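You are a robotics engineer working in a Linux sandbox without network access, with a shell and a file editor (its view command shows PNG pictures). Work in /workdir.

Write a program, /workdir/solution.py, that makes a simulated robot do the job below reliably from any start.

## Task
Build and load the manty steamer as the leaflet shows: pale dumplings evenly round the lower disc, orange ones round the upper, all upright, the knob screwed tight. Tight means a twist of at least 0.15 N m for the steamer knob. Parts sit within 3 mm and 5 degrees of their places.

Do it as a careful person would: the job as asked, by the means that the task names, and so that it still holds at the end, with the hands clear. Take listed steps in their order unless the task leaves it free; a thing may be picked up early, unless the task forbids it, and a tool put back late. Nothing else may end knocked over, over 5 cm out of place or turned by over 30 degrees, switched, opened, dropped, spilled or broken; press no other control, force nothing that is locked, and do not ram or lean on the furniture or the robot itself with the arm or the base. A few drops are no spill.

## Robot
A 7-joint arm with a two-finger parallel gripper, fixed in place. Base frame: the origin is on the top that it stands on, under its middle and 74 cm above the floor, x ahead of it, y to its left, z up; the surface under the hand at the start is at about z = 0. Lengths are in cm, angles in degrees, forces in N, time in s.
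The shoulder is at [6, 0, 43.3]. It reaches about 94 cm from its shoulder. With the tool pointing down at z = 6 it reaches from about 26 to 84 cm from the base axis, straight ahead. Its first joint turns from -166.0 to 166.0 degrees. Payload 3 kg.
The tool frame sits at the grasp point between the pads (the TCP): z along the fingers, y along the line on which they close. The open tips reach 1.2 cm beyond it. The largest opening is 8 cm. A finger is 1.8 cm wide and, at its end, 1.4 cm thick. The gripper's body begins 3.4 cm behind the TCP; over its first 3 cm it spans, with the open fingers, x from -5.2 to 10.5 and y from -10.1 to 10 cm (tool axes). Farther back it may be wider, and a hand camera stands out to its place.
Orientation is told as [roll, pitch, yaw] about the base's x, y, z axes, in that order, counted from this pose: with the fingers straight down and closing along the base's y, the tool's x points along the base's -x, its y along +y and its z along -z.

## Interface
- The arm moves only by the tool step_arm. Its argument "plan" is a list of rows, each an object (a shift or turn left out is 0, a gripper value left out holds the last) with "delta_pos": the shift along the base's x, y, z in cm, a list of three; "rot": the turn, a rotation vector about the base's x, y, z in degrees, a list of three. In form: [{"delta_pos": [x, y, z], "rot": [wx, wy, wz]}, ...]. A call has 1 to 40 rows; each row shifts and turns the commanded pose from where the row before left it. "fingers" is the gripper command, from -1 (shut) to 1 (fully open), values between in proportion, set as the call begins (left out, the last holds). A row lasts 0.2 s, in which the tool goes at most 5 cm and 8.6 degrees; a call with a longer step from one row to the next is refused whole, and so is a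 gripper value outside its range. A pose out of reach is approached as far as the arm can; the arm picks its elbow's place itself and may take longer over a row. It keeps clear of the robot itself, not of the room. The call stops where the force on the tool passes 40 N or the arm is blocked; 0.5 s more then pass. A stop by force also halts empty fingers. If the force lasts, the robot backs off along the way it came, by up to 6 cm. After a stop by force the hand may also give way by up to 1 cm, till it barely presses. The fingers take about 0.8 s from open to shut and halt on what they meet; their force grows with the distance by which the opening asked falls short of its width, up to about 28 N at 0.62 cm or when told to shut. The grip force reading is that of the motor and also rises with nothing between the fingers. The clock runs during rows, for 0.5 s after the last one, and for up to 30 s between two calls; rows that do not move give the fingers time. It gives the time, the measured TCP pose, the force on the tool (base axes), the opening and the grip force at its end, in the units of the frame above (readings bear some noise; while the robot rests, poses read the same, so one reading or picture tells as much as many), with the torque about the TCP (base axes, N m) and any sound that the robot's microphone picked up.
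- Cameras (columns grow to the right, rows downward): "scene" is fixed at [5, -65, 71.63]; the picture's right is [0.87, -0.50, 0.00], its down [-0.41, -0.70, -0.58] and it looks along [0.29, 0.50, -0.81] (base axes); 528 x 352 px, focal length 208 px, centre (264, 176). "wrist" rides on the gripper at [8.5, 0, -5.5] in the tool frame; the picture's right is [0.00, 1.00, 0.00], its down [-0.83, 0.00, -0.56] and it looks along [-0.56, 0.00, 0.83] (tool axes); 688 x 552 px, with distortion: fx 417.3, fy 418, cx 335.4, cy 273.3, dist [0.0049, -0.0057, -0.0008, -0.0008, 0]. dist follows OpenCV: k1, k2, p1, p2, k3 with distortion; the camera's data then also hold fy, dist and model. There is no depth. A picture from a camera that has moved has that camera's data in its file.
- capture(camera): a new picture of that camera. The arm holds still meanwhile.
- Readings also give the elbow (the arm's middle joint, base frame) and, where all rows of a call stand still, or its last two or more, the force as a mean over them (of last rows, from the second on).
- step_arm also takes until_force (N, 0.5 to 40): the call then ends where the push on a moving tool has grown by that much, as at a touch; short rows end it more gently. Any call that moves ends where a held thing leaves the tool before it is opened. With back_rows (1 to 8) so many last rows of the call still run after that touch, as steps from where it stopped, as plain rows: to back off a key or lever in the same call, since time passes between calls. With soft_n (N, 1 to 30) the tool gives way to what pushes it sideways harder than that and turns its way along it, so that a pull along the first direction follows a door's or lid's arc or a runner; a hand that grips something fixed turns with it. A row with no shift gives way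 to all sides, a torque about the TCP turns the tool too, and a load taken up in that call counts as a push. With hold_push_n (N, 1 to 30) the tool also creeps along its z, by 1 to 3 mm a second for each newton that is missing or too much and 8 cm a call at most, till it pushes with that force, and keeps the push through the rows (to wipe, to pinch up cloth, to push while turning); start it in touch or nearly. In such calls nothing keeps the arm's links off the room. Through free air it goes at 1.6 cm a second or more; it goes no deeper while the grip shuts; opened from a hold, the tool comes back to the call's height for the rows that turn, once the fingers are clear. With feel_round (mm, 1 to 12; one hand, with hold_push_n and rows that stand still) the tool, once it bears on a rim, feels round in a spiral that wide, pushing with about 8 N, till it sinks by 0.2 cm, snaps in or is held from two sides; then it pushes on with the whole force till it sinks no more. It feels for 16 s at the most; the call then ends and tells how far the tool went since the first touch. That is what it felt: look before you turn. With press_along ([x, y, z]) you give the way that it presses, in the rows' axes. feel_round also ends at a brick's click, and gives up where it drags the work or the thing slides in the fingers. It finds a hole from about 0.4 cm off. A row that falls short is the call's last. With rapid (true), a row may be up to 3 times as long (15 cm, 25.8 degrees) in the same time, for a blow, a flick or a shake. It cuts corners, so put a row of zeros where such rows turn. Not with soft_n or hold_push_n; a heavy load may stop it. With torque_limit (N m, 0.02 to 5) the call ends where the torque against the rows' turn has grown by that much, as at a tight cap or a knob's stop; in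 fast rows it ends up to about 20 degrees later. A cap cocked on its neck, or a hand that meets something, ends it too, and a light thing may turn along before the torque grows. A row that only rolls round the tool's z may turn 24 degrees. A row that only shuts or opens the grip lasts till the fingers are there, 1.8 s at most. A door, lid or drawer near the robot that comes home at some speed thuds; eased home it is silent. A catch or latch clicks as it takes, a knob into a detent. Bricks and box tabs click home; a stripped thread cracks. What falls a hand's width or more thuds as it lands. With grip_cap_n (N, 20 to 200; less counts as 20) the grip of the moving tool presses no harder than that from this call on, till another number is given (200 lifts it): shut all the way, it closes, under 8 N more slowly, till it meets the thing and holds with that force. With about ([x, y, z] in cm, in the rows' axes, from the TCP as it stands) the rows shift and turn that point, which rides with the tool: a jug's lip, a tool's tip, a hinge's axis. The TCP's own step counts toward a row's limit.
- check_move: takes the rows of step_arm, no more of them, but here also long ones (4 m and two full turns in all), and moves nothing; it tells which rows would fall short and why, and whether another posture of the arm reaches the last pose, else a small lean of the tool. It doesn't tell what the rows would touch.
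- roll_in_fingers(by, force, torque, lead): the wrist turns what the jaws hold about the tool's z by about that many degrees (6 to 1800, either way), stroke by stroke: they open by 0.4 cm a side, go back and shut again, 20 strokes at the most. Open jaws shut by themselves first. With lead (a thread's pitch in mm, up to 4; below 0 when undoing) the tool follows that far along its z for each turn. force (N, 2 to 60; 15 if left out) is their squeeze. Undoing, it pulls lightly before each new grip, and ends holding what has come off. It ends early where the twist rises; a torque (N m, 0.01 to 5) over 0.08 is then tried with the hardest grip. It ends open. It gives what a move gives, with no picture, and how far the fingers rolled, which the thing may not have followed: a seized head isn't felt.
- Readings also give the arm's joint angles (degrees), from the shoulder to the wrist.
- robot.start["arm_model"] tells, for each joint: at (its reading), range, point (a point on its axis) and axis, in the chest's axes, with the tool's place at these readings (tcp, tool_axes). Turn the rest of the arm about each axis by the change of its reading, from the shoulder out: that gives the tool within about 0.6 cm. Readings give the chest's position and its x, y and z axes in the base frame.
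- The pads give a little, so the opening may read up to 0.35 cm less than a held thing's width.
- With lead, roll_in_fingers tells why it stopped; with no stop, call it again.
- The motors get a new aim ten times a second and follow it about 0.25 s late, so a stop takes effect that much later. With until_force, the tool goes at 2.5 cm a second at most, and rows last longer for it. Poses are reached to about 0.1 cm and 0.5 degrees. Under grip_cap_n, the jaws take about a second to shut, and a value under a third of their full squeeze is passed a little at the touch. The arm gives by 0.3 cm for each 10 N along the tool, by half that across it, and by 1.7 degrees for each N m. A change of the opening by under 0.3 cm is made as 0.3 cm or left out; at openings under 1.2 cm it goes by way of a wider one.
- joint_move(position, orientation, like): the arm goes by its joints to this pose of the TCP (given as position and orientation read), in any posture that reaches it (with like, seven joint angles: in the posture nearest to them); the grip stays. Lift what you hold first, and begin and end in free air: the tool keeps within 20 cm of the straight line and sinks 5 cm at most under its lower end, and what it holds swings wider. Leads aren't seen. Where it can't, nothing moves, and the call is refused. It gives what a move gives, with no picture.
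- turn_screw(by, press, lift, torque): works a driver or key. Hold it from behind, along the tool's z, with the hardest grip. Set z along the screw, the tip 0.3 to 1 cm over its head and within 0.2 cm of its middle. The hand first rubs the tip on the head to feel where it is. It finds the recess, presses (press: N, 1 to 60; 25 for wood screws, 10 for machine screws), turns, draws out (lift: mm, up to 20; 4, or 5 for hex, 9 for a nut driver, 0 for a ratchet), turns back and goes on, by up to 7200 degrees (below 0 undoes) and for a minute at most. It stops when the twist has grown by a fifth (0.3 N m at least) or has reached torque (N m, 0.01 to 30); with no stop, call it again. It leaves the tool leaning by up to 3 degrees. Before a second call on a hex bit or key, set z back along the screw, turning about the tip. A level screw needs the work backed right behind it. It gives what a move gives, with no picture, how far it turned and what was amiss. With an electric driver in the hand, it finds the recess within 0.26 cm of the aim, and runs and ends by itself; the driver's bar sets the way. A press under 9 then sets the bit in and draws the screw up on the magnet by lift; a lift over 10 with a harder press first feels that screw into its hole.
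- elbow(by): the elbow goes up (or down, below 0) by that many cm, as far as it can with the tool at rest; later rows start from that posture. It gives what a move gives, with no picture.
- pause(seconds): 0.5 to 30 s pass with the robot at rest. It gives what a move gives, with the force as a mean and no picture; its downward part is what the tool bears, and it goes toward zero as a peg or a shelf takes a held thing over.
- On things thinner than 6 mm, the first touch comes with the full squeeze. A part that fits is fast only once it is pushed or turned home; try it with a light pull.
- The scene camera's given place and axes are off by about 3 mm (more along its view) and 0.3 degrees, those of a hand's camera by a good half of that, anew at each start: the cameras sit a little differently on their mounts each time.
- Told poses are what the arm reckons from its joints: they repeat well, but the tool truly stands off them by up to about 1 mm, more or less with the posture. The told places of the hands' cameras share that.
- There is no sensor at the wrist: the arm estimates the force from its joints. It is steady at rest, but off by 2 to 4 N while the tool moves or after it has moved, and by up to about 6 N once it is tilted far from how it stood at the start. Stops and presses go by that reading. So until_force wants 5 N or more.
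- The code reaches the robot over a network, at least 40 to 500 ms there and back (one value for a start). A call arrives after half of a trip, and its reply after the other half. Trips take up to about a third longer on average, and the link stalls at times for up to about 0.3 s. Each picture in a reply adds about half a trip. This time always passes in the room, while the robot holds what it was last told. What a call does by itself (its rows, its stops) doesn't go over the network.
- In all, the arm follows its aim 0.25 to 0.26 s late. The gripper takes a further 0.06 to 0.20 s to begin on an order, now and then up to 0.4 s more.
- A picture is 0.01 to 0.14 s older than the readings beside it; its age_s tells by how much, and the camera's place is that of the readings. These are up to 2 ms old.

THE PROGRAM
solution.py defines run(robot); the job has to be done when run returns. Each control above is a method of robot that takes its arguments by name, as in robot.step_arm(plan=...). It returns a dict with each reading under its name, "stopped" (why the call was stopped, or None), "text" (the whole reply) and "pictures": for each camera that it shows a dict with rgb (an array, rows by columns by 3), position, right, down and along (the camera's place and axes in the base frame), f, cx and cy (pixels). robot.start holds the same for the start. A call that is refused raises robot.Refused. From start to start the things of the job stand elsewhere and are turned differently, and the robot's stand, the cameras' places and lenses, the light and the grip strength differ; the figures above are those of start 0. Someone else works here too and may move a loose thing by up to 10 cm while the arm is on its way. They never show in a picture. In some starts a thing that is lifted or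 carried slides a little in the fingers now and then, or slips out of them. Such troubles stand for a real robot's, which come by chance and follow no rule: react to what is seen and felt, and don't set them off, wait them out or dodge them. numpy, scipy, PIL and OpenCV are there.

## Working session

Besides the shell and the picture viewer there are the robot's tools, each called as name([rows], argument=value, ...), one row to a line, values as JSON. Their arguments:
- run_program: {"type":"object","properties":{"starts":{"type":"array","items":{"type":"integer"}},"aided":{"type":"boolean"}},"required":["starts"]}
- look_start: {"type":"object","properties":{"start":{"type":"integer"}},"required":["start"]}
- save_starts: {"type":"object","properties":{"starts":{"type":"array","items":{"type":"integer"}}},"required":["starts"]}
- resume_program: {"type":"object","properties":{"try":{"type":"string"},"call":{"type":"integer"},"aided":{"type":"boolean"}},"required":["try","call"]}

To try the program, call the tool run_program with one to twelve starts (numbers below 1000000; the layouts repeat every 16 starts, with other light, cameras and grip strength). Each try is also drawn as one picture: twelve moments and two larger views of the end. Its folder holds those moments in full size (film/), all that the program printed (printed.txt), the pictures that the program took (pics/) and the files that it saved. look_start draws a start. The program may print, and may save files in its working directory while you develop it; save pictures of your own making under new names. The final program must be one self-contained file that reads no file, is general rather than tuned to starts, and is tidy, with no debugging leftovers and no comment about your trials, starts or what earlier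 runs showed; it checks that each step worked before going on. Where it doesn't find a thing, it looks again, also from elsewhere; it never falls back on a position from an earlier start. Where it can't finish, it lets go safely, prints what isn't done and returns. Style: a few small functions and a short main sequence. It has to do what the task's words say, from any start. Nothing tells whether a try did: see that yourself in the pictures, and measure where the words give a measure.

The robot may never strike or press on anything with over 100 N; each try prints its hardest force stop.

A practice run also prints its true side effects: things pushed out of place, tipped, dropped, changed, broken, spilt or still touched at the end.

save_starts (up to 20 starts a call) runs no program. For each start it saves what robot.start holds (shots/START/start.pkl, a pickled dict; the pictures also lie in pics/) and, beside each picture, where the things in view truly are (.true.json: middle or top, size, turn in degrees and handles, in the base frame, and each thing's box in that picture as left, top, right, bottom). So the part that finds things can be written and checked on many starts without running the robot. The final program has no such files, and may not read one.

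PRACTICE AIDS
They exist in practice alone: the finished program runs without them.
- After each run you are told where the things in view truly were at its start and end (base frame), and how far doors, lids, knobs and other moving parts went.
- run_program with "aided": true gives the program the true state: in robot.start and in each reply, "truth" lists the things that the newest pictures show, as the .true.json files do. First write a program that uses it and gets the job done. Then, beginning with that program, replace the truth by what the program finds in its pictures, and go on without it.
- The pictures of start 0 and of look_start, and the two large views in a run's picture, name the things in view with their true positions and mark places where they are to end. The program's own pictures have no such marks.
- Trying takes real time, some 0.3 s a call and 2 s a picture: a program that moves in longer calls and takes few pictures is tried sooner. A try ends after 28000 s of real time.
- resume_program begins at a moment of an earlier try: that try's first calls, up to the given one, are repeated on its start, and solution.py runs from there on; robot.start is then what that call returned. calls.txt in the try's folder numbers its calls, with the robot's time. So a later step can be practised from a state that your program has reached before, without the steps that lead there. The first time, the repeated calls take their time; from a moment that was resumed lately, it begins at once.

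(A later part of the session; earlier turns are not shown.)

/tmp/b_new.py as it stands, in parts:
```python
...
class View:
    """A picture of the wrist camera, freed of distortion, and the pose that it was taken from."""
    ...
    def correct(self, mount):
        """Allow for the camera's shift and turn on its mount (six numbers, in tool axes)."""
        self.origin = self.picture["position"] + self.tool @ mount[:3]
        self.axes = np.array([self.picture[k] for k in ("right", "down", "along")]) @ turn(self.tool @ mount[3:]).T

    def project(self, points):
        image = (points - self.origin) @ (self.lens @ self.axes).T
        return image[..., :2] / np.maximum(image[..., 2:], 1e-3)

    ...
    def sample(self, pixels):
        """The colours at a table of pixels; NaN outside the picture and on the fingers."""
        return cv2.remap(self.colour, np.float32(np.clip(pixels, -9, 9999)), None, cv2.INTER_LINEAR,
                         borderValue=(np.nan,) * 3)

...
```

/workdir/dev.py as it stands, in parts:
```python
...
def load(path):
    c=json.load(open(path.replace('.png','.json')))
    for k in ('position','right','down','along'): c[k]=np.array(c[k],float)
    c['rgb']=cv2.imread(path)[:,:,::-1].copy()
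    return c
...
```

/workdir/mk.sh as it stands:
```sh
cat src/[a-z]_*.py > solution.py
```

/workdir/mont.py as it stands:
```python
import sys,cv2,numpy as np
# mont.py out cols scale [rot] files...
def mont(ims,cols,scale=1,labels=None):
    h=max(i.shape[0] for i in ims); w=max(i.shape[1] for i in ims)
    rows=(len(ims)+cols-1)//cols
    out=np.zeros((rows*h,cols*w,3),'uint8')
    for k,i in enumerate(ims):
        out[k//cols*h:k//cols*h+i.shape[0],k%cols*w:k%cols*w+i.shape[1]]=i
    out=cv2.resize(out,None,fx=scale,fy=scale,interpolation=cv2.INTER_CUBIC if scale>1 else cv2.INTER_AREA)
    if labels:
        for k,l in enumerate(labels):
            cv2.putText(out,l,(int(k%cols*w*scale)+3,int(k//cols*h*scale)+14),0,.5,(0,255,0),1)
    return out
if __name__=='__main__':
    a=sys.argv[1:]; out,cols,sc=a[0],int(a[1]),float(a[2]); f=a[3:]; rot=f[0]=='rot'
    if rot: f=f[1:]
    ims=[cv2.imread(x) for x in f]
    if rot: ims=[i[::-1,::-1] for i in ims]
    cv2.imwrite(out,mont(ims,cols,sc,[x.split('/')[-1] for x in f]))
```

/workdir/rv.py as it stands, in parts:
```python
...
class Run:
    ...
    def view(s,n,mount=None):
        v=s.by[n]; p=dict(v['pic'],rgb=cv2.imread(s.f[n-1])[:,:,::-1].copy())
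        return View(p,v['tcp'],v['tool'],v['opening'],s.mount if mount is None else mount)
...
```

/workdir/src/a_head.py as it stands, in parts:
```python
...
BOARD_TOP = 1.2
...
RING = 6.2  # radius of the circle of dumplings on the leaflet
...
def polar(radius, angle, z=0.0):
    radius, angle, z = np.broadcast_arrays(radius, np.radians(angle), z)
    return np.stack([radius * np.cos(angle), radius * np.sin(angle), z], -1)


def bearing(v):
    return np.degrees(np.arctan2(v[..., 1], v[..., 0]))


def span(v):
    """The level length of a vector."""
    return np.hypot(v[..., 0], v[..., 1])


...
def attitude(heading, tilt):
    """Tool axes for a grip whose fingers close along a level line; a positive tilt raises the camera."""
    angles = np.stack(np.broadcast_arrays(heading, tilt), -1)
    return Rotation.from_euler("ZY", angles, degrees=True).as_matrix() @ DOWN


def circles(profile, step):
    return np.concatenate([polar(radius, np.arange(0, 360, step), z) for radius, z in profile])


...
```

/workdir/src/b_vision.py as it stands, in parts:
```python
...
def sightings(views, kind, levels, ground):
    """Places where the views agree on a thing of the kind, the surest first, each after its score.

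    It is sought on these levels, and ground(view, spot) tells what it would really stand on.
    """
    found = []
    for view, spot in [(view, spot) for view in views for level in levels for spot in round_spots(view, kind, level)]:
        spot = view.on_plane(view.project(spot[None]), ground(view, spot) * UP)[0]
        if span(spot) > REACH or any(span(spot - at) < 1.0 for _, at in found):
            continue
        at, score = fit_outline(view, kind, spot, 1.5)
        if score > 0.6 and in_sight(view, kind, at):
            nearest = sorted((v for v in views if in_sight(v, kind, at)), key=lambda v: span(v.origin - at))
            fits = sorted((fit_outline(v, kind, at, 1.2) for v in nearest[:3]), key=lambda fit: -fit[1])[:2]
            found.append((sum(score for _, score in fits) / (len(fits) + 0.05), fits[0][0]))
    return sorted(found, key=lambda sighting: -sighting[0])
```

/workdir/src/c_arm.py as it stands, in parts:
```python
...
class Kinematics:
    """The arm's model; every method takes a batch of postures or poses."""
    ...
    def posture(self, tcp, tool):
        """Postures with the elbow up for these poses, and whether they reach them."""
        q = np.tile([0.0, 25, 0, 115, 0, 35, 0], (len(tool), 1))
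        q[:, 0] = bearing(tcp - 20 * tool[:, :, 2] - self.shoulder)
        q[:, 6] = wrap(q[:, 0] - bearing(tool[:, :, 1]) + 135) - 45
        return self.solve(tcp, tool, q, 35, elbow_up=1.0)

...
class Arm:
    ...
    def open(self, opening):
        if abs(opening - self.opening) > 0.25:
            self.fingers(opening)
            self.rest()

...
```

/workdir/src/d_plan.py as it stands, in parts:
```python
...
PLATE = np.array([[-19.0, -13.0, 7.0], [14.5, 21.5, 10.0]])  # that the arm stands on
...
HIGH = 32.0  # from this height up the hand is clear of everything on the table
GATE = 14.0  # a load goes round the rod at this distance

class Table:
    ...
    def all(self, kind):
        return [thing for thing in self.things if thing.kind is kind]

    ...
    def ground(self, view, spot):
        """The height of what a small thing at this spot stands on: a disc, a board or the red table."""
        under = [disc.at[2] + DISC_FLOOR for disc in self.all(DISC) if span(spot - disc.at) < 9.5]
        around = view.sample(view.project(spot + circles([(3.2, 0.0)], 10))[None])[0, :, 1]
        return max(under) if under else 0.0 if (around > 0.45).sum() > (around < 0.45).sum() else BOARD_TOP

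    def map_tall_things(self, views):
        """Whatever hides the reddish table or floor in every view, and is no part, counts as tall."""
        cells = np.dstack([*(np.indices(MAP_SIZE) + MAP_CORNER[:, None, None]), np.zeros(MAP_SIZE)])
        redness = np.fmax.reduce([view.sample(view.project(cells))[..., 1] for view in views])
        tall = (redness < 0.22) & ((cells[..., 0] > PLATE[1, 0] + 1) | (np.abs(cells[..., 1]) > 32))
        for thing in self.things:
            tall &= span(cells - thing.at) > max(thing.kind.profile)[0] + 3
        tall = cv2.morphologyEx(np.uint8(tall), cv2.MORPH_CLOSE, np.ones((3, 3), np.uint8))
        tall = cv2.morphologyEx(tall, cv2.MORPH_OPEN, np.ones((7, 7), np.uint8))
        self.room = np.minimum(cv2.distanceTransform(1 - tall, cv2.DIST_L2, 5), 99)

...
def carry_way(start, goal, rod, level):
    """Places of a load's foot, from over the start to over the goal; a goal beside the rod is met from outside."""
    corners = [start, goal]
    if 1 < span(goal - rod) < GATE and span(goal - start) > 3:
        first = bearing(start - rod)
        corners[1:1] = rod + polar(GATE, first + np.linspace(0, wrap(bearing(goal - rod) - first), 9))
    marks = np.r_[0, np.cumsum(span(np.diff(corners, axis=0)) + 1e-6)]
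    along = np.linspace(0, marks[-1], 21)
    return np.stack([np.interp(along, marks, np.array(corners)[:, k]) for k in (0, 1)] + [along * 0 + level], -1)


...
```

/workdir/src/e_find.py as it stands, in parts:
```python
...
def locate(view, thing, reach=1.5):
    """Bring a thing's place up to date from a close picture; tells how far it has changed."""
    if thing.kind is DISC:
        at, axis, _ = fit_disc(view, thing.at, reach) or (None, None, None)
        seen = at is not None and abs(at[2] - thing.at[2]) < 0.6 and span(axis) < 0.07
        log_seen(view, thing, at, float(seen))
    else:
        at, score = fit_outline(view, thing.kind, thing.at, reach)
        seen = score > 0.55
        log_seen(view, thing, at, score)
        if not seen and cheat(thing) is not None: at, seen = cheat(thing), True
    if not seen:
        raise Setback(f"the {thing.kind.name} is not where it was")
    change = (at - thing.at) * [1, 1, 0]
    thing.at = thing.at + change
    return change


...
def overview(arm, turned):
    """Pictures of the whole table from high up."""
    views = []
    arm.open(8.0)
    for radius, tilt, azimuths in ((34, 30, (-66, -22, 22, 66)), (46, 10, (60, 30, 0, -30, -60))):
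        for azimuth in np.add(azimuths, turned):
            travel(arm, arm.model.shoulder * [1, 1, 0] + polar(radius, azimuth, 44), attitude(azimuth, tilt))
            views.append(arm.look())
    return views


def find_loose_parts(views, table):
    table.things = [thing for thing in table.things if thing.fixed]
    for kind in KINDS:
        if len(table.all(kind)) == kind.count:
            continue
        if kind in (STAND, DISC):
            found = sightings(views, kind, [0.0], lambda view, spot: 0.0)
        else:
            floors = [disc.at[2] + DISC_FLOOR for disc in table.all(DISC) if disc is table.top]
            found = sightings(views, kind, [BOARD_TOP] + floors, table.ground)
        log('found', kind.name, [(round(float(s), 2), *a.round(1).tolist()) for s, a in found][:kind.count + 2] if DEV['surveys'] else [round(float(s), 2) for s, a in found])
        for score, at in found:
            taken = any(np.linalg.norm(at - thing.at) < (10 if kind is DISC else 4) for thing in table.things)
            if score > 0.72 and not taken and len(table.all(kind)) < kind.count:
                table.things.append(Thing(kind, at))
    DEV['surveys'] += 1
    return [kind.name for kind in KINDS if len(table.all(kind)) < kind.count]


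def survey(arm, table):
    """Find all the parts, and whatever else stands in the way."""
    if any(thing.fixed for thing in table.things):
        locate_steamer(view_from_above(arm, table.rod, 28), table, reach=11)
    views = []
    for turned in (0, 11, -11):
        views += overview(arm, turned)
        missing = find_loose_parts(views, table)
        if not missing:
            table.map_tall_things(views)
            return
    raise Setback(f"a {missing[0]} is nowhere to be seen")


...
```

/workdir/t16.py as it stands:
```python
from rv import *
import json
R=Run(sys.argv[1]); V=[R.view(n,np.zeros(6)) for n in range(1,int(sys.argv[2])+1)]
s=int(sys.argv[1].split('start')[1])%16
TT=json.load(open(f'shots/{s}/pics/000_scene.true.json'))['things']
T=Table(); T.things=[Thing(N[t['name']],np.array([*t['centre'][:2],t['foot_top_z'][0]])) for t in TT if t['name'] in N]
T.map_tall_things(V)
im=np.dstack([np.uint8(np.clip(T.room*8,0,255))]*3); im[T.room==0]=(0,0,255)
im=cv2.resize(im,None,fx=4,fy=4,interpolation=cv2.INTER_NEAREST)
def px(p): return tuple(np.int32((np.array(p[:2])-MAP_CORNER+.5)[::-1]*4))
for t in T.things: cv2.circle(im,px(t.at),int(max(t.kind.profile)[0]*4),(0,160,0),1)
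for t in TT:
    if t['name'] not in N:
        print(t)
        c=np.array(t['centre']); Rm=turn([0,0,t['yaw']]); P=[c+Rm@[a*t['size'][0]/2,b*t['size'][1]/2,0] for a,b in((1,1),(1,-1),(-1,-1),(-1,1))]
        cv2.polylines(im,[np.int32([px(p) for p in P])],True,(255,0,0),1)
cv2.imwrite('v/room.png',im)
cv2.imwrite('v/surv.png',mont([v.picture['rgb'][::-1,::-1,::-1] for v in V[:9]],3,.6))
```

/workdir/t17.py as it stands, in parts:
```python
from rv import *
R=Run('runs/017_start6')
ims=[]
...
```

```bash
cd /workdir && cp /tmp/b_new.py src/b_vision.py && cat > t20.py <<'EOF'
from rv import *
import json
R=Run('runs/017_start6'); v0=R.by[1]
sh=np.array([6,0,43.3]); rgb=np.full((552,688,3),100,np.uint8)
def fake(tcp,tool):
    p=dict(v0['pic']); M=tool@v0['tool'].T
    p['position']=tcp+M@(np.array(p['position'])-v0['tcp'])
    for k in ('right','down','along'): p[k]=M@np.array(p[k])
    p['rgb']=rgb; return View(p,tcp,tool,8.,np.zeros(6))
pl=[]
for s in range(16):
    pl+=[np.array([*t['centre'][:2],0]) for t in json.load(open(f'shots/{s}/pics/000_scene.true.json'))['things'] if t['name'] in N]
pl=np.array(pl); print('r',span(pl-sh).min(),span(pl-sh).max(),'az',bearing(pl-sh).min(),bearing(pl-sh).max())
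model=Kinematics(pickle.load(open('shots/6/start.pkl','rb')))
ims=[]
for rings in (((34,30,(-66,-22,22,66)),(46,10,(60,30,0,-30,-60))),((34,30,(-72,-36,0,36,72)),(56,12,(66,44,22,0,-22,-44,-66))),((34,30,(-72,-36,0,36,72)),(52,8,(66,44,22,0,-22,-44,-66)))):
    cells=np.dstack([*np.meshgrid(np.arange(-20,111),np.arange(-105,106),indexing='ij'),np.full((131,211),1.2)])
    cnt=np.zeros((131,211),int); ring=circles([(2.6,1),(1,3.7)],30)
    for r,t,az in rings:
        for a in az:
            tcp=sh*[1,1,0]+polar(r,a,44); v=fake(tcp,attitude(a,t))
            ok=np.isfinite(v.sample(v.project(cells.reshape(-1,1,3)+ring))[...,0]).all(1).reshape(131,211); cnt+=ok
        print(model.posture(tcp,attitude(a,t)[None]))
    im=cv2.resize(np.array([[0,0,0],[0,0,200],[0,200,200],[0,160,0]],np.uint8)[np.minimum(cnt,3)],None,fx=3,fy=3,interpolation=0)
    for p in pl: cv2.circle(im,(int((p[1]+105.5)*3),int((p[0]+20.5)*3)),2,(255,255,255),-1)
    ims.append(im)
cv2.imwrite('v/c.png',mont(ims,2))
EOF
python3 t20.py
```

```text
r 12.100413216084814 85.34922378088743 az -96.40853657971294 80.7228606620653
(array([[ 66.  , -17.02,   0.02, 133.3 ,   0.02,  93.71,   0.02]]), array([ True]))
(array([[-60.01,  -9.5 ,  -0.01, 126.25,  -0.  ,  73.24,  -0.02]]), array([ True]))
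(array([[ 71.98, -17.01,   0.04, 133.29,   0.02,  93.71,   0.01]]), array([ True]))
(array([[-66.  ,   8.96,  -0.02, 103.65,   0.  ,  79.37,  -0.02]]), array([ True]))
(array([[ 71.98, -17.01,   0.04, 133.29,   0.02,  93.71,   0.01]]), array([ True]))
(array([[-66.  ,  -0.47,  -0.02, 116.21,  -0.  ,  72.25,  -0.02]]), array([ True]))
```

View /workdir/v/c.png

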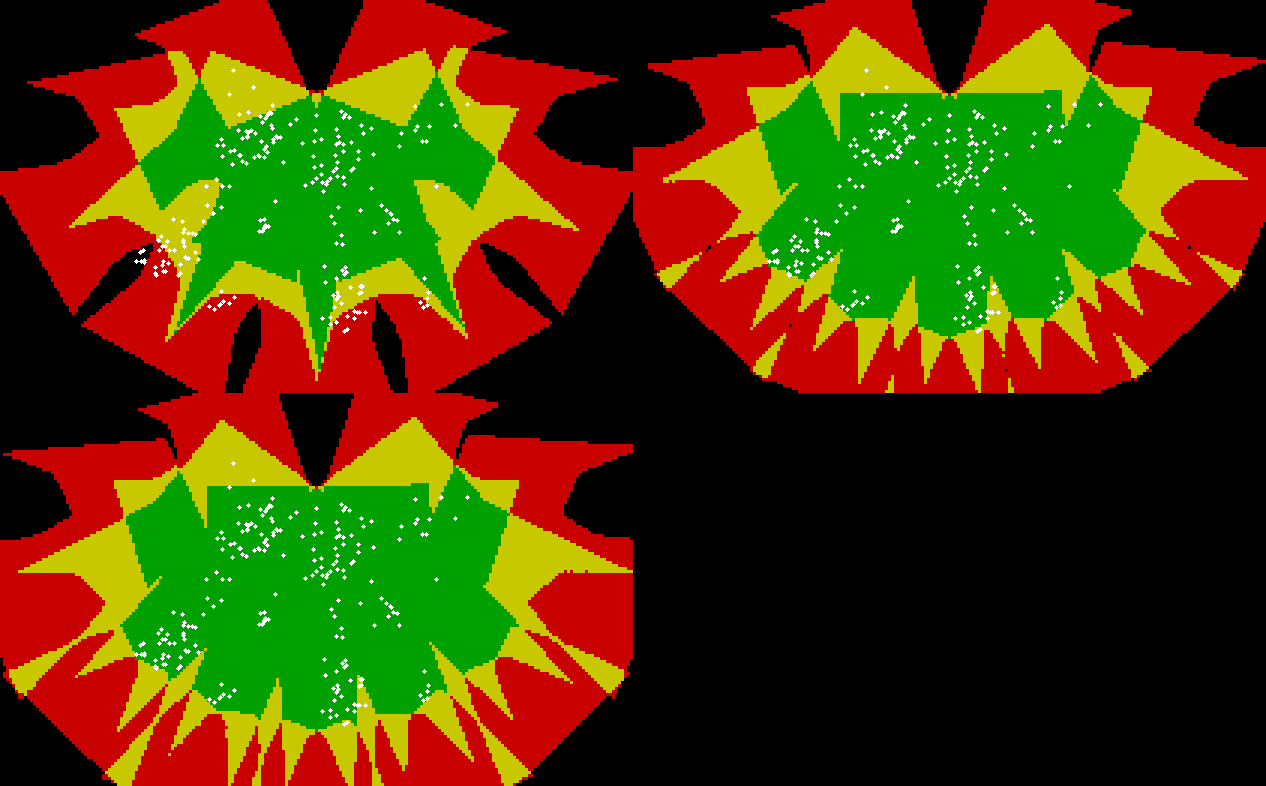

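```bash
cd /workdir && cat > t21.py <<'EOF'
from rv import *
import json
for s in range(16):
    T=json.load(open(f'shots/{s}/pics/000_scene.true.json'))['things']
    L=[t for t in T if 'leaflet' in t['name']][0]; S=[t for t in T if 'stand' in t['name']][0]
    n=polar(1,L['yaw']+90); d=pickle.load(open(f'shots/{s}/start.pkl','rb'))
    print(s,L['yaw'],L['size'],'leaflet along normal',round((np.array(L['centre'])-[6,0,0])@n,1),'stand',round((np.array(S['centre'])-[6,0,0])@n,1),'gap',round((np.array(L['centre'])-S['centre'])@n-L['size'][1]/2,1),S['centre'][:2],d['position'])
cv2.imwrite('v/c.png',mont([cv2.imread(f'shots/{s}/pics/000_scene.png') for s in range(16)],4,.7,[str(s) for s in range(16)]))
EOF
python3 t21.py
```

```text
0 -47.0 [42.0, 19.3, 26.5] leaflet along normal 55.4 stand 21.5 gap 24.2 [52.9, -18.7] [47.47, 9.89, 27.38]Traceback (most recent call last):
  File "/workdir/t21.py", line 5, in <module>
    L=[t for t in T if 'leaflet' in t['name']][0]; S=[t for t in T if 'stand' in t['name']][0]
      ~~~~~~~~~~~~~~~~~~~~~~~~~~~~~~~~~~~~~~~~^^^
IndexError: list index out of range
```

View /workdir/v/c.png

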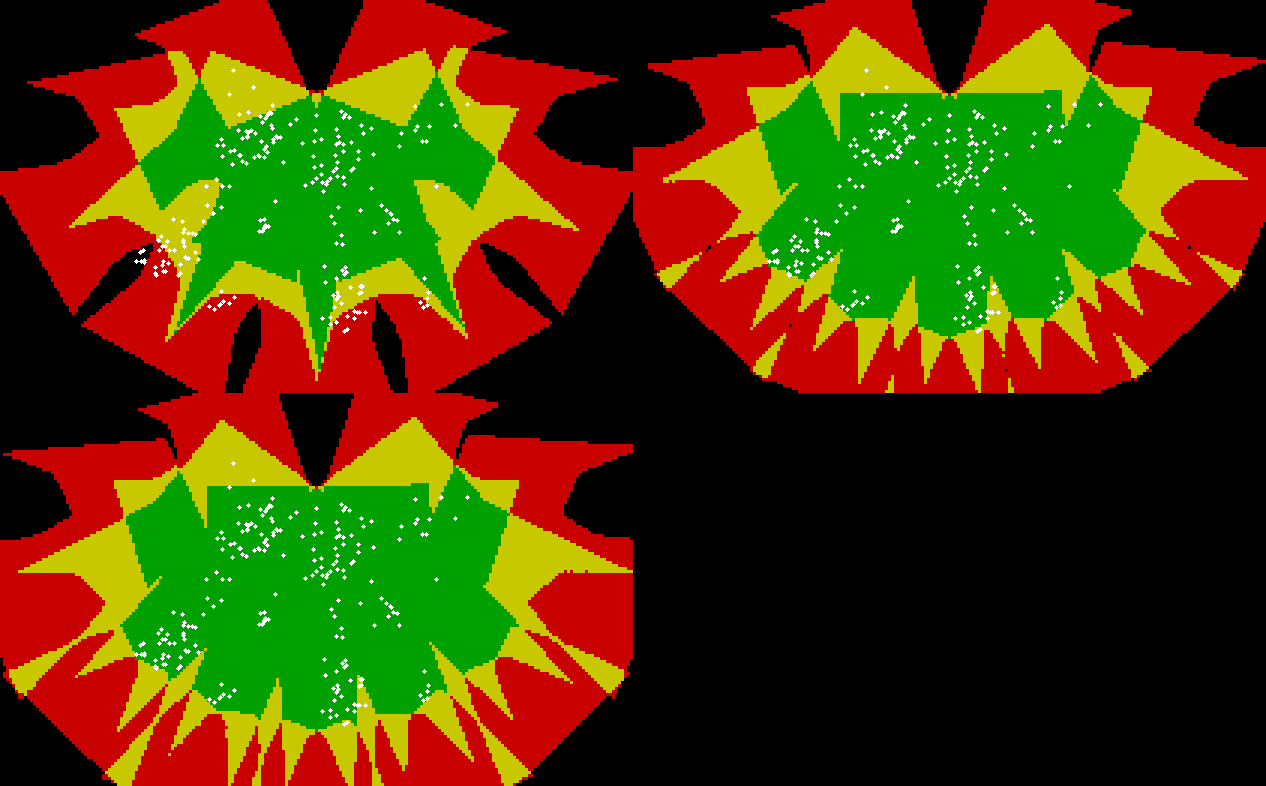

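```bash
cd /workdir && cat > t21.py <<'EOF'
from rv import *
import json
for s in range(16):
    T=sum([json.load(open(f'shots/{s}/pics/000_{c}.true.json'))['things'] for c in ('scene','wrist')],[])
    L=[t for t in T if 'leaflet' in t['name']]; S=[t for t in T if 'stand' in t['name']][0]
    d=pickle.load(open(f'shots/{s}/start.pkl','rb'))
    if not L: print(s,'no leaflet',S['centre'][:2],d['position']); continue
    L=L[0]; n=polar(1,L['yaw']+90)
    print(s,L['yaw'],L['size'],'leaflet along normal',round((np.array(L['centre'])-[6,0,0])@n,1),'stand',round((np.array(S['centre'])-[6,0,0])@n,1),'gap',round((np.array(L['centre'])-S['centre'])@n-L['size'][1]/2,1),S['centre'][:2],d['position'])
cv2.imwrite('v/c.png',mont([cv2.imread(f'shots/{s}/pics/000_scene.png') for s in range(16)],4,.7,[str(s) for s in range(16)]))
EOF
python3 t21.py
```

```text
0 -47.0 [42.0, 19.3, 26.5] leaflet along normal 55.4 stand 21.5 gap 24.2 [52.9, -18.7] [47.47, 9.89, 27.38]
1 no leaflet [55.0, -16.1] [33.1, -30.73, 27.54]
2 no leaflet [52.9, 26.9] [52.55, 6.44, 33.1]
3 no leaflet [53.9, 24.1] [45.33, 12.53, 26.47]
4 no leaflet [48.1, 21.7] [46.82, 12.73, 29.6]
5 no leaflet [55.7, -17.4] [33.77, -25.24, 31.99]
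6 -45.0 [42.0, 19.3, 26.5] leaflet along normal 52.0 stand 22.4 gap 19.9 [56.6, -18.9] [45.74, 6.04, 29.04]
7 -134.0 [42.0, 19.3, 26.5] leaflet along normal 65.0 stand 27.8 gap 27.5 [41.2, -3.6] [55.72, -5.62, 25.75]
8 no leaflet [52.6, -17.3] [45.19, -24.21, 24.11]
9 no leaflet [52.7, 25.6] [55.13, 9.76, 25.83]
10 -90.0 [42.0, 19.3, 26.5] leaflet along normal 63.2 stand 30.2 gap 23.4 [36.2, 11.6] [49.27, 19.12, 34.69]
11 -45.0 [42.0, 19.3, 26.5] leaflet along normal 54.9 stand 22.3 gap 22.9 [54.7, -17.1] [48.5, -0.64, 27.29]
12 no leaflet [55.4, -17.5] [22.87, -42.71, 34.16]
13 no leaflet [56.5, -17.9] [37.52, -22.7, 26.59]
14 2.0 [42.0, 19.3, 26.5] leaflet along normal 56.6 stand 23.5 gap 23.5 [51.0, 25.1] [47.72, 27.83, 31.72]
15 no leaflet [50.6, 24.7] [47.95, 7.26, 29.74]
```

View /workdir/v/c.png

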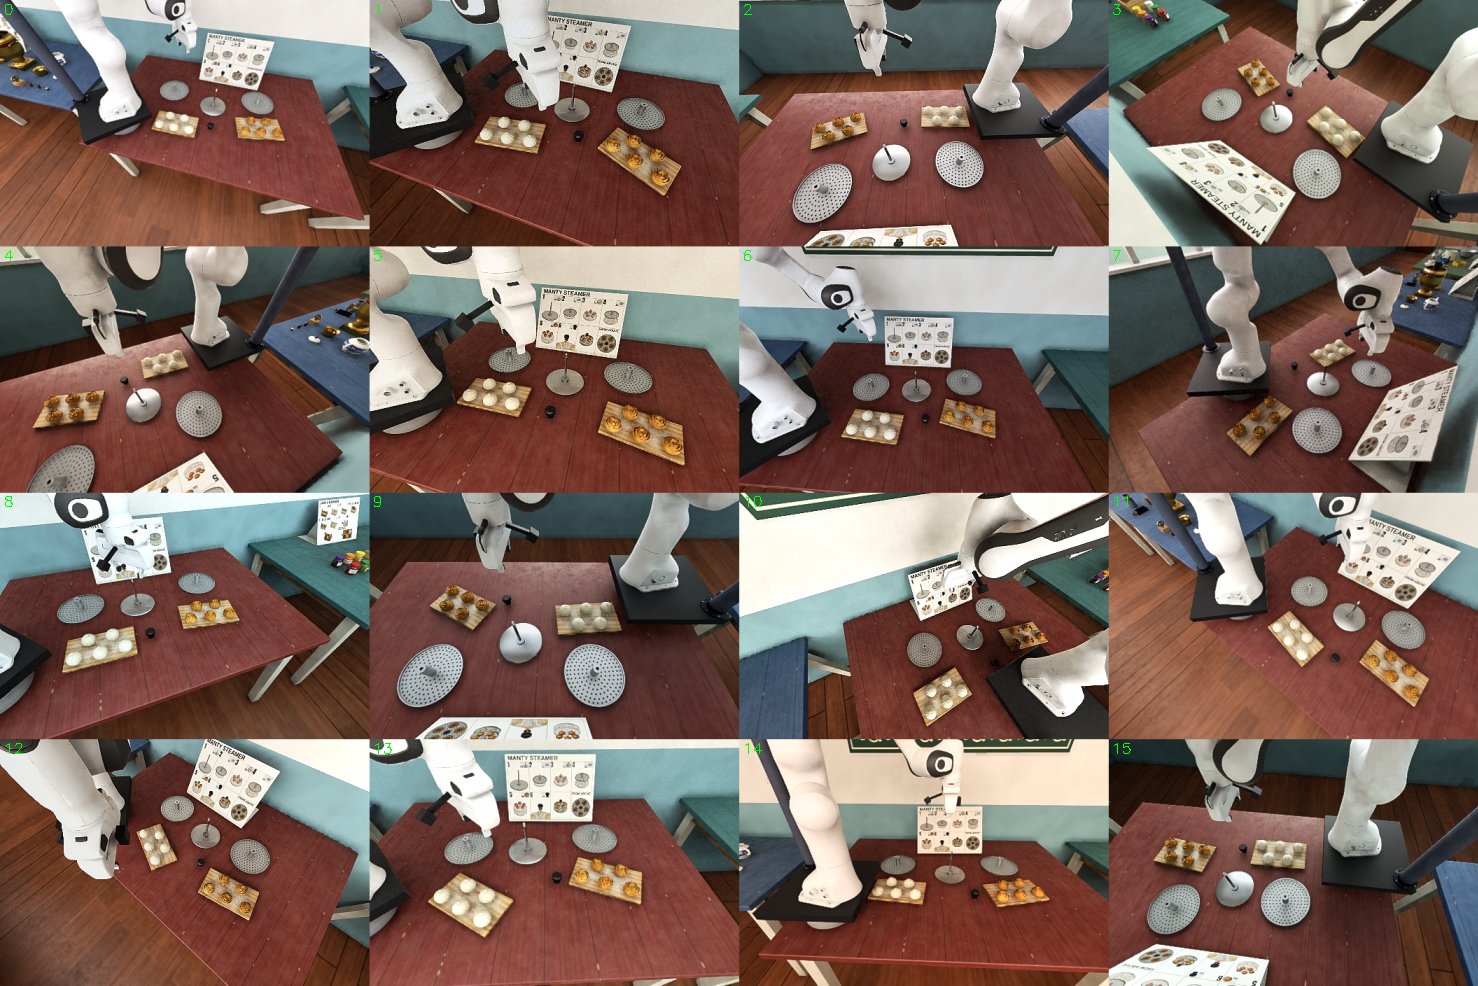

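```bash
cd /workdir && python3 - <<'EOF'
def sub(p,a,b,n=1):
    s=open(p).read(); assert s.count(a)>=1,(p,a); open(p,'w').write(s.replace(a,b))
sub('src/e_find.py',"((34, 30, (-66, -22, 22, 66)), (46, 10, (60, 30, 0, -30, -60)))","((34, 30, range(-72, 73, 36)), (52, 8, range(66, -67, -22)))")
sub('src/e_find.py',"if score > 0.72 and not taken","if score > 0.6 and not taken")
sub('src/e_find.py',"""            table.map_tall_things(views)
            return
""","""            return views
""")
sub('src/e_find.py','''"""Find all the parts, and whatever else stands in the way."""''','''"""Find all the parts; tells the pictures that it took."""''')
sub('src/f_job.py',"""            survey(arm, table)
            if not arm.mount.any():
""","""            views = survey(arm, table)
            if not arm.mount.any():
                table.map_tall_things(views)
""")
sub('src/b_vision.py',"if score > 0.6 and in_sight","if score > 0.55 and in_sight")
sub('src/e_find.py',"seen = score > 0.55","seen = score > 0.45")
sub('src/d_plan.py','''        around = view.sample(view.project(spot + circles([(3.2, 0.0)], 10))[None])[0, :, 1]
        return max(under) if under else 0.0 if (around > 0.45).sum() > (around < 0.45).sum() else BOARD_TOP
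''','''        red = view.sample(view.project(spot + circles([(3.3, 0.0)], 10))[None])[0] @ [0, 1, -1]
        return max(under) if under else 0.0 if (red > 0.35).sum() > (red < 0.35).sum() else BOARD_TOP
''')
sub('src/d_plan.py','''        redness = np.fmax.reduce([view.sample(view.project(cells))[..., 1] for view in views])
        tall = (redness < 0.22) & ((cells[..., 0] > PLATE[1, 0] + 1) | (np.abs(cells[..., 1]) > 32))
''','''        redness = np.array([view.sample(view.project(cells))[..., 1] for view in views])
        bare = [cv2.morphologyEx(np.uint8(red > 0.22), cv2.MORPH_OPEN, np.ones((5, 5), np.uint8)) for red in redness]
        tall = (np.isfinite(redness).sum(0) > 1) & ~np.any(bare, 0)
        tall &= (cells[..., 0] > PLATE[1, 0] + 1) | (np.abs(cells[..., 1]) > 32)
''')
sub('src/d_plan.py','''        tall = cv2.morphologyEx(np.uint8(tall), cv2.MORPH_CLOSE, np.ones((3, 3), np.uint8))
        tall = cv2.morphologyEx(tall, cv2.MORPH_OPEN, np.ones((7, 7), np.uint8))
''','''        tall = cv2.morphologyEx(np.uint8(tall), cv2.MORPH_OPEN, np.ones((7, 7), np.uint8))
''')
sub('src/d_plan.py','''    if 1 < span(goal - rod) < GATE and span(goal - start) > 3:
        first = bearing(start - rod)
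        corners[1:1] = rod + polar(GATE, first''','''    if 1 < span(goal - rod) < GATE and span(goal - start) > 3:
        first, radius = bearing(start - rod), GATE if level < goal[2] + 4.5 else RING + 1
        corners[1:1] = rod + polar(radius, first''')
sub('src/d_plan.py',"GATE = 14.0  # a load goes round the rod at this distance","GATE = 14.0  # a low load goes round the rod at this distance")
EOF
sh mk.sh; python3 t16.py runs/017_start6 9
```

```text
{'name': 'steamer leaflet', 'centre': [76.7, 2.8, 13.3], 'size': [42.0, 19.3, 26.5], 'yaw': -45.0, 'tilt': 0, 'foot_top_z': [0.0, 26.5], 'box': [208, 100, 306, 173]}
{'name': 'meat dumpling board', 'centre': [28.4, -22.4, 0.6], 'size': [25.0, 14.0, 1.2], 'yaw': -49.0, 'tilt': 0, 'foot_top_z': [0.0, 1.2], 'box': [146, 232, 235, 284]}
```

run_program(starts=[6,14], aided=true)

```text
start 6: the program ran to its end; ended at 1005 s after 501 calls; force stops 0; side effects: none; picture: runs/018_start6/film.png
truly, at the start (base frame, cm): steamer stand middle [56.6, -18.9, 7.4], turned -59.0 degrees; steamer disc middle [38.9, 0.0, 2.8], turned -74.0 degrees; meat dumpling middle [20.2, -18.1, 3.1], turned -49.0 degrees; meat dumpling middle [25.6, -24.8, 3.1], turned 1.0 degrees; meat dumpling middle [31.5, -31.2, 3.1], turned 51.0 degrees; meat dumpling middle [28.4, -16.8, 3.1], turned 101.0 degrees; meat dumpling middle [34.0, -23.4, 3.1], turned 151.0 degrees; steamer disc middle [81.2, -32.5, 2.8], turned -49.0 degrees; pumpkin dumpling middle [57.2, -42.8, 2.8], turned -59.0 degrees; pumpkin dumpling middle [61.5, -50.2, 2.8], turned -9.0 degrees; pumpkin dumpling middle [66.3, -57.5, 2.8], turned 41.0 degrees; pumpkin dumpling middle [65.5, -42.8, 2.8], turned 91.0 degrees; pumpkin dumpling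 middle [69.9, -50.2, 2.8], turned 141.0 degrees; steamer knob middle [47.9, -36.2, 1.9], turned -64.0 degrees; steamer leaflet middle [76.7, 2.8, 13.3], turned -45.0 degrees; meat dumpling board middle [28.4, -22.4, 0.6], turned -49.0 degrees
truly, at the end (base frame, cm): steamer disc middle [56.6, -18.8, 5.0], turned -103.0 degrees; meat dumpling middle [56.4, -25.0, 4.4], turned -14.0 degrees; meat dumpling middle [50.7, -20.5, 4.4], turned -8.0 degrees; steamer disc middle [56.7, -18.8, 10.6], turned -3.0 degrees; pumpkin dumpling middle [62.4, -21.0, 9.7], turned -42.0 degrees; pumpkin dumpling middle [56.3, -25.0, 9.7], turned 67.0 degrees; pumpkin dumpling middle [50.6, -20.5, 9.7], turned 124.0 degrees; pumpkin dumpling middle [60.5, -13.8, 9.7], turned 69.0 degrees; pumpkin dumpling middle [53.3, -13.7, 9.7], turned 165.0 degrees; steamer knob middle [56.6, -18.8, 15.2], turned -58.0 degrees; steamer leaflet middle [76.7, 2.8, 13.3], turned -45.0 degrees; meat dumpling board middle [28.4, -22.4, 0.6], turned -49.0 degrees; pumpkin dumpling board middle [64.6, -48.4, 0.6], turned -59.0 degrees

start 14: the program ran to its end; ended at 817 s after 517 calls; force stops 0; side effects: none; picture: runs/018_start14/film.png
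truly, at the start (base frame, cm): steamer stand middle [51.0, 25.1, 7.4], turned -18.0 degrees; steamer disc middle [21.5, 33.5, 2.8], turned -18.0 degrees; meat dumpling middle [16.6, 8.2, 3.1], turned -5.0 degrees; meat dumpling middle [25.1, 7.3, 3.1], turned 45.0 degrees; meat dumpling middle [33.8, 6.9, 3.1], turned 95.0 degrees; meat dumpling middle [21.4, 14.9, 3.1], turned 145.0 degrees; meat dumpling middle [30.1, 14.1, 3.1], turned -165.0 degrees; steamer disc middle [80.2, 34.6, 2.8], turned -5.0 degrees; pumpkin dumpling middle [72.3, 6.8, 2.8], turned 12.0 degrees; pumpkin dumpling middle [80.8, 8.3, 2.8], turned 62.0 degrees; pumpkin dumpling middle [89.2, 10.3, 2.8], turned 112.0 degrees; pumpkin dumpling middle [75.1, 14.6, 2.8], turned 162.0 degrees; pumpkin dumpling middle [83.6, 16.2, 2.8], turned -148.0 degrees; steamer knob middle [60.9, 8.6, 1.9], turned -15.0 degrees; steamer leaflet middle [52.6, 58.3, 13.3], turned 2.0 degrees; meat dumpling board middle [25.4, 10.9, 0.6], turned -5.0 degrees
truly, at the end (base frame, cm): steamer stand middle [51.0, 25.2, 7.4], turned -18.0 degrees; steamer disc middle [51.0, 25.1, 5.0], turned -63.0 degrees; meat dumpling middle [48.4, 19.5, 4.4], turned 4.0 degrees; meat dumpling middle [55.4, 21.0, 4.4], turned 77.0 degrees; steamer disc middle [50.9, 25.2, 10.6], turned 48.0 degrees; pumpkin dumpling middle [56.4, 28.2, 9.7], turned 4.0 degrees; pumpkin dumpling middle [55.6, 21.0, 9.7], turned 121.0 degrees; pumpkin dumpling middle [48.4, 19.6, 9.7], turned -174.0 degrees; pumpkin dumpling middle [49.4, 31.3, 9.7], turned -94.0 degrees; pumpkin dumpling middle [44.8, 25.9, 9.7], turned -118.0 degrees; steamer knob middle [60.9, 8.6, 1.9], turned -15.0 degrees; steamer leaflet middle [52.6, 58.3, 13.3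], turned 2.0 degrees; meat dumpling board middle [25.4, 10.9, 0.6], turned -5.0 degrees
```

```bash
cd /workdir && grep -v "^$" runs/018_start6/printed.txt | grep -v "seen disc\|jaw\|closed\|carried" | cut -c1-330 | tail -95
```

```text
[210/53] route pale dumpling [ 27.56 -18.23   1.2 ] [ 62.33 -21.05   2.55] t-10 h150 s7 l6 0.0
[215/54]   seen pale dumpling 0.688 [ 27.52 -18.46   1.2 ] err [-0.08  0.04  0.  ] [  0. -36.]
[218/55]   seen pale dumpling 0.603 [ 27.5  -18.43   1.2 ] err [-0.1   0.07  0.  ] [  0. -36.]
[236/57]   seen pale dumpling 0.769 [ 62.2  -21.02   2.55] err [-0.1  -0.02  0.05] [  0. -29.]
[236/57]    off [-0.06  0.03  0.  ]
[242/58]   seen pale dumpling 0.872 [ 60.33 -14.16   2.55] err [-0.07 -0.06  0.05] [  0. 138.]
[242/58]   seen pale dumpling 0.878 [ 53.06 -13.78   2.55] err [-0.14 -0.08  0.05] [   0. -172.]
[242/58]   seen pale dumpling 0.763 [ 50.69 -20.41   2.55] err [-0.11 -0.11  0.05] [ 0. -9.]
[242/58]   seen pale dumpling 0.838 [ 56.23 -25.09   2.55] err [-0.07 -0.09  0.05] [  0. -15.]
[242/58]   seen pale dumpling 0.865 [ 62.24 -21.03   2.55] err [-0.06 -0.03  0.05] [  0. -29.]
[242/58] RING pale dumpling [0.13 0.1  0.18 0.01 0.11] [6.07 6.18 6.04 6.2  6.09] [-0.08  0.78 -0.86 -0.19  0.13]
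[242/58] route pale dumpling [ 50.69 -20.41   2.55] [ 50.55 -20.53   2.55] t-10 h15 s-0 l6 0.0
[248/59]   seen pale dumpling 0.811 [ 50.71 -20.33   2.55] err [-0.09 -0.03  0.05] [ 0. -9.]
[251/60]   seen pale dumpling 0.366 [ 50.74 -20.42   2.55] err [-0.06 -0.12  0.05] [ 0. -9.]
[251/60] CHEAT
[251/60] CHEAT
[255/60]       > step_arm stopped in row 1: the held thing left the tool; the commanded pose is now the measured one []
[269/62]   seen pale dumpling 0.84 [ 50.53 -20.46   2.55] err [-0.07 -0.06  0.05] [ 0. -8.]
[269/62]    off [-0.11 -0.02  0.  ]
[275/63]   seen pale dumpling 0.881 [ 60.33 -14.15   2.55] err [-0.17 -0.05  0.05] [  0. 138.]
[275/63]   seen pale dumpling 0.863 [ 53.06 -13.76   2.55] err [-0.14 -0.06  0.05] [   0. -172.]
[275/63]   seen pale dumpling 0.794 [ 50.5  -20.5    2.55] err [-0.1  -0.1   0.05] [ 0. -8.]
[275/63]   seen pale dumpling 0.82 [ 56.22 -25.06   2.55] err [-0.08 -0.06  0.05] [  0. -15.]
[275/63]   seen pale dumpling 0.875 [ 62.24 -21.02   2.55] err [-0.06 -0.02  0.05] [  0. -29.]
[275/63] RING pale dumpling [0.13 0.1  0.05 0.01 0.11] [6.07 6.18 6.24 6.19 6.09] [-0.07  0.82 -0.29 -0.13  0.17]
[275/63] route disc [ 81.08 -32.59   0.  ] [ 56.56 -18.84   7.8 ] t50 h-150 s45 l16 0.0
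[296/67] in hand [0.05 0.11 0.58] [0.   0.01 1.  ] [ 56.7 -18.7  15.9   0.   -3. ]
[300/68] in hand [0.02 0.03 0.06] [ 0.   -0.01  1.  ] [  56.7  -18.8    2.2    0.  -104. ]
[301/68]       > step_arm stopped in row 25: the force on the tool changed by as much as was asked; the commanded pose now lies on the row's line, as far along as the tool got []
[301/68]    down [-0.05 -0.04  0.04] F [1.0, 1.4, -1.2] M [0.07, 0.12, 0.05] w 2.52 g 44.2 [-48  42  16 112  44  56  35]
[305/69] route orange dumpling [ 57.03 -42.57   1.2 ] [ 62.36 -21.02   8.15] t10 h-38 s15 l10 0.0
[311/70]   seen orange dumpling 0.854 [ 57.12 -42.74   1.2 ] err [-0.08  0.06  0.  ] [  0. -59.]
[314/71]   seen orange dumpling 0.816 [ 57.04 -42.78   1.2 ] err [-0.16  0.02  0.  ] [  0. -59.]
[318/71]       > step_arm stopped in row 1: the held thing left the tool; the commanded pose is now the measured one []
[332/73]   seen orange dumpling 0.916 [ 62.31 -21.1    8.15] err [-0.09 -0.    0.05] [  0. -43.]
[332/73]    off [-0.04 -0.05  0.  ]
[332/73] route orange dumpling [ 65.37 -42.66   1.2 ] [ 60.43 -14.02   8.15] t0 h75 s-22 l15 0.0
[336/74]   seen orange dumpling 0.899 [ 65.4  -42.82   1.2 ] err [-0.1  -0.02  0.  ] [ 0. 91.]
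[339/75]   seen orange dumpling 0.719 [ 65.4  -42.83   1.2 ] err [-0.1  -0.03  0.  ] [ 0. 91.]
[343/75]       > step_arm stopped in row 1: the held thing left the tool; the commanded pose is now the measured one []
[356/77]   seen orange dumpling 0.896 [ 60.48 -13.97   8.15] err [-0.12 -0.07  0.05] [ 0. 68.]
[356/77]    off [0.01 0.08 0.  ]
[356/77] route orange dumpling [ 61.35 -49.99   1.2 ] [ 56.29 -25.08   8.15] t-10 h8 s75 l10 0.0
[360/78]   seen orange dumpling 0.919 [ 61.34 -50.22   1.2 ] err [-0.16 -0.02  0.  ] [ 0. -9.]
[363/79]   seen orange dumpling 0.477 [ 61.33 -50.22   1.2 ] err [-0.17 -0.02  0.  ] [ 0. -9.]
[367/79]       > step_arm stopped in row 1: the held thing left the tool; the commanded pose is now the measured one []
[379/81]   seen orange dumpling 0.879 [ 56.2  -24.98   8.15] err [-0.1  -0.08  0.05] [ 0. 67.]
[379/81]    off [-0.05 -0.03  0.  ]
[379/81] route orange dumpling [ 69.89 -50.03   1.2 ] [ 53.16 -13.57   8.15] t20 h105 s23 l10 0.0
[383/82]   seen orange dumpling 0.908 [ 69.85 -50.3    1.2 ] err [-0.05 -0.1   0.  ] [  0. 141.]
[386/83]   seen orange dumpling 0.751 [ 69.86 -50.25   1.2 ] err [-0.04 -0.05  0.  ] [  0. 141.]
[390/83]       > step_arm stopped in row 1: the held thing left the tool; the commanded pose is now the measured one []
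[404/85]   seen orange dumpling 0.903 [ 53.25 -13.7    8.15] err [-0.05  0.    0.05] [  0. 164.]
[404/85]    off [ 0.03 -0.04  0.  ]
[404/85] route orange dumpling [ 66.17 -57.45   1.2 ] [ 50.63 -20.48   8.15] t30 h112 s-278 l10 0.0
[408/86]   seen orange dumpling 0.913 [ 66.26 -57.46   1.2 ] err [-0.04  0.04  0.  ] [ 0. 41.]
[411/87]   seen orange dumpling 0.74 [ 66.16 -57.53   1.2 ] err [-0.14 -0.03  0.  ] [ 0. 41.]
[416/87]       > step_arm stopped in row 1: the held thing left the tool; the commanded pose is now the measured one []
[430/89]   seen orange dumpling 0.898 [ 50.5  -20.36   8.15] err [-0.1   0.04  0.05] [  0. 123.]
[430/89]    off [-0.1   0.07  0.  ]
[436/90]   seen orange dumpling 0.884 [ 60.42 -13.93   8.15] err [-0.18 -0.03  0.05] [ 0. 68.]
[436/90]   seen orange dumpling 0.901 [ 56.25 -24.81   8.15] err [-0.05  0.09  0.05] [ 0. 67.]
[436/90]   seen orange dumpling 0.897 [ 62.29 -20.99   8.15] err [-0.11  0.11  0.05] [  0. -43.]
[436/90]   seen orange dumpling 0.88 [ 53.26 -13.61   8.15] err [-0.04  0.09  0.05] [  0. 164.]
[436/90]   seen orange dumpling 0.898 [ 50.5  -20.37   8.15] err [-0.1   0.03  0.05] [  0. 123.]
[436/90] RING orange dumpling [0.08 0.23 0.08 0.11 0.13] [6.26 5.97 6.13 6.18 6.24] [ 0.51 -0.09  0.33 -1.04 -1.12]
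[436/90] route orange dumpling [ 56.25 -24.81   8.15] [ 56.25 -25.04   8.15] t10 h-90 s-0 l10 0.0
[442/91]   seen orange dumpling 0.909 [ 56.25 -24.87   8.15] err [-0.05  0.03  0.05] [ 0. 67.]
[445/92]   seen orange dumpling 0.0 [ 56.51 -24.54   8.15] err [0.21 0.36 0.05] [ 0. 67.]
[445/92] CHEAT
[445/92] CHEAT
[449/92]       > step_arm stopped in row 1: the held thing left the tool; the commanded pose is now the measured one []
[461/94]   seen orange dumpling 0.914 [ 56.23 -24.98   8.15] err [-0.07  0.02  0.05] [ 0. 67.]
[461/94]    off [-0.02  0.02  0.  ]
[467/95]   seen orange dumpling 0.906 [ 60.51 -13.95   8.15] err [-0.09 -0.05  0.05] [ 0. 68.]
[467/95]   seen orange dumpling 0.881 [ 56.32 -24.93   8.15] err [0.02 0.07 0.05] [ 0. 67.]
[467/95]   seen orange dumpling 0.887 [ 62.31 -20.98   8.15] err [-0.09  0.12  0.05] [  0. -43.]
[467/95]   seen orange dumpling 0.903 [ 53.29 -13.69   8.15] err [-0.01  0.01  0.05] [  0. 164.]
[467/95]   seen orange dumpling 0.901 [ 50.56 -20.34   8.15] err [-0.04  0.06  0.05] [  0. 123.]
[467/95] RING orange dumpling [0.08 0.11 0.07 0.13 0.12] [6.28 6.1  6.14 6.1  6.19] [-0.17  0.47  0.31 -0.75 -1.13]
[467/95] route knob [ 47.89 -35.98   0.  ] [ 56.59 -18.81  14.8 ] t0 h-75 s22 l16 0.0
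[477/97]   seen knob 0.897 [ 47.71 -36.16   0.  ] err [-0.19  0.04  0.  ] [  0. -64.]
[480/98]   seen knob 0.888 [ 47.73 -36.17   0.  ] err [-0.17  0.03  0.  ] [  0. -64.]
[492/99]       > step_arm stopped in row 11: the force on the tool changed by as much as was asked; the commanded pose now lies on the row's line, as far along as the tool got []
[492/99]    knob down [-0.06  0.02 -0.66] F [-1.8, -0.5, 0.4] M [0.25, -0.4, -0.01] w 3.63 g 43.6 [-27  24   6 128  -5  26  35]
[494/100]       > roll_in_fingers None ['fingers rolled: 900.0', 'strokes: 7']
[494/100]    rolled [-0.04 -0.   -0.92] F [-1.9, 1.7, -1.9] M [-0.02, -0.33, 0.05] w 5.59 g 0.1 [ -4  25 -14 128  11  26  24]
[495/101] [ 56.6 -18.8  13.8   0.  139. ] [ 56.6 -18.8   0.    0.  -59. ] [ 53.3 -13.7   8.1   0.  165. ]
[496/101]       > roll_in_fingers None ['fingers rolled: 900.0', 'strokes: 7']
[496/101]    rolled [-0.05  0.03 -1.13] F [-2.2, 1.5, -2.1] M [-0.06, -0.33, -0.2] w 5.7 g 0.2 [ -2  26 -16 128  11  26  25]
[497/102] [ 56.6 -18.8  13.5   0.  -42. ] [ 56.6 -18.8   0.    0.  -59. ] [ 56.3 -24.9   8.1   0.   67. ]
[498/102]       > roll_in_fingers the twist at the wrist rose to the torque asked for ['fingers rolled: 361.0', 'strokes: 5']
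[498/102]    rolled [ 0.01 -0.05 -1.2 ] F [-0.7, 0.9, -0.5] M [0.01, -0.11, -0.11] w 5.62 g 0.0 [ -9  25  -9 128   6  25 -10]
[499/103] [ 56.6 -18.8  13.4   0.  -58. ] [ 56.6 -18.8   0.    0.  -59. ] [ 53.3 -13.7   8.1   0.  165. ]
The steamer is built and loaded.
```

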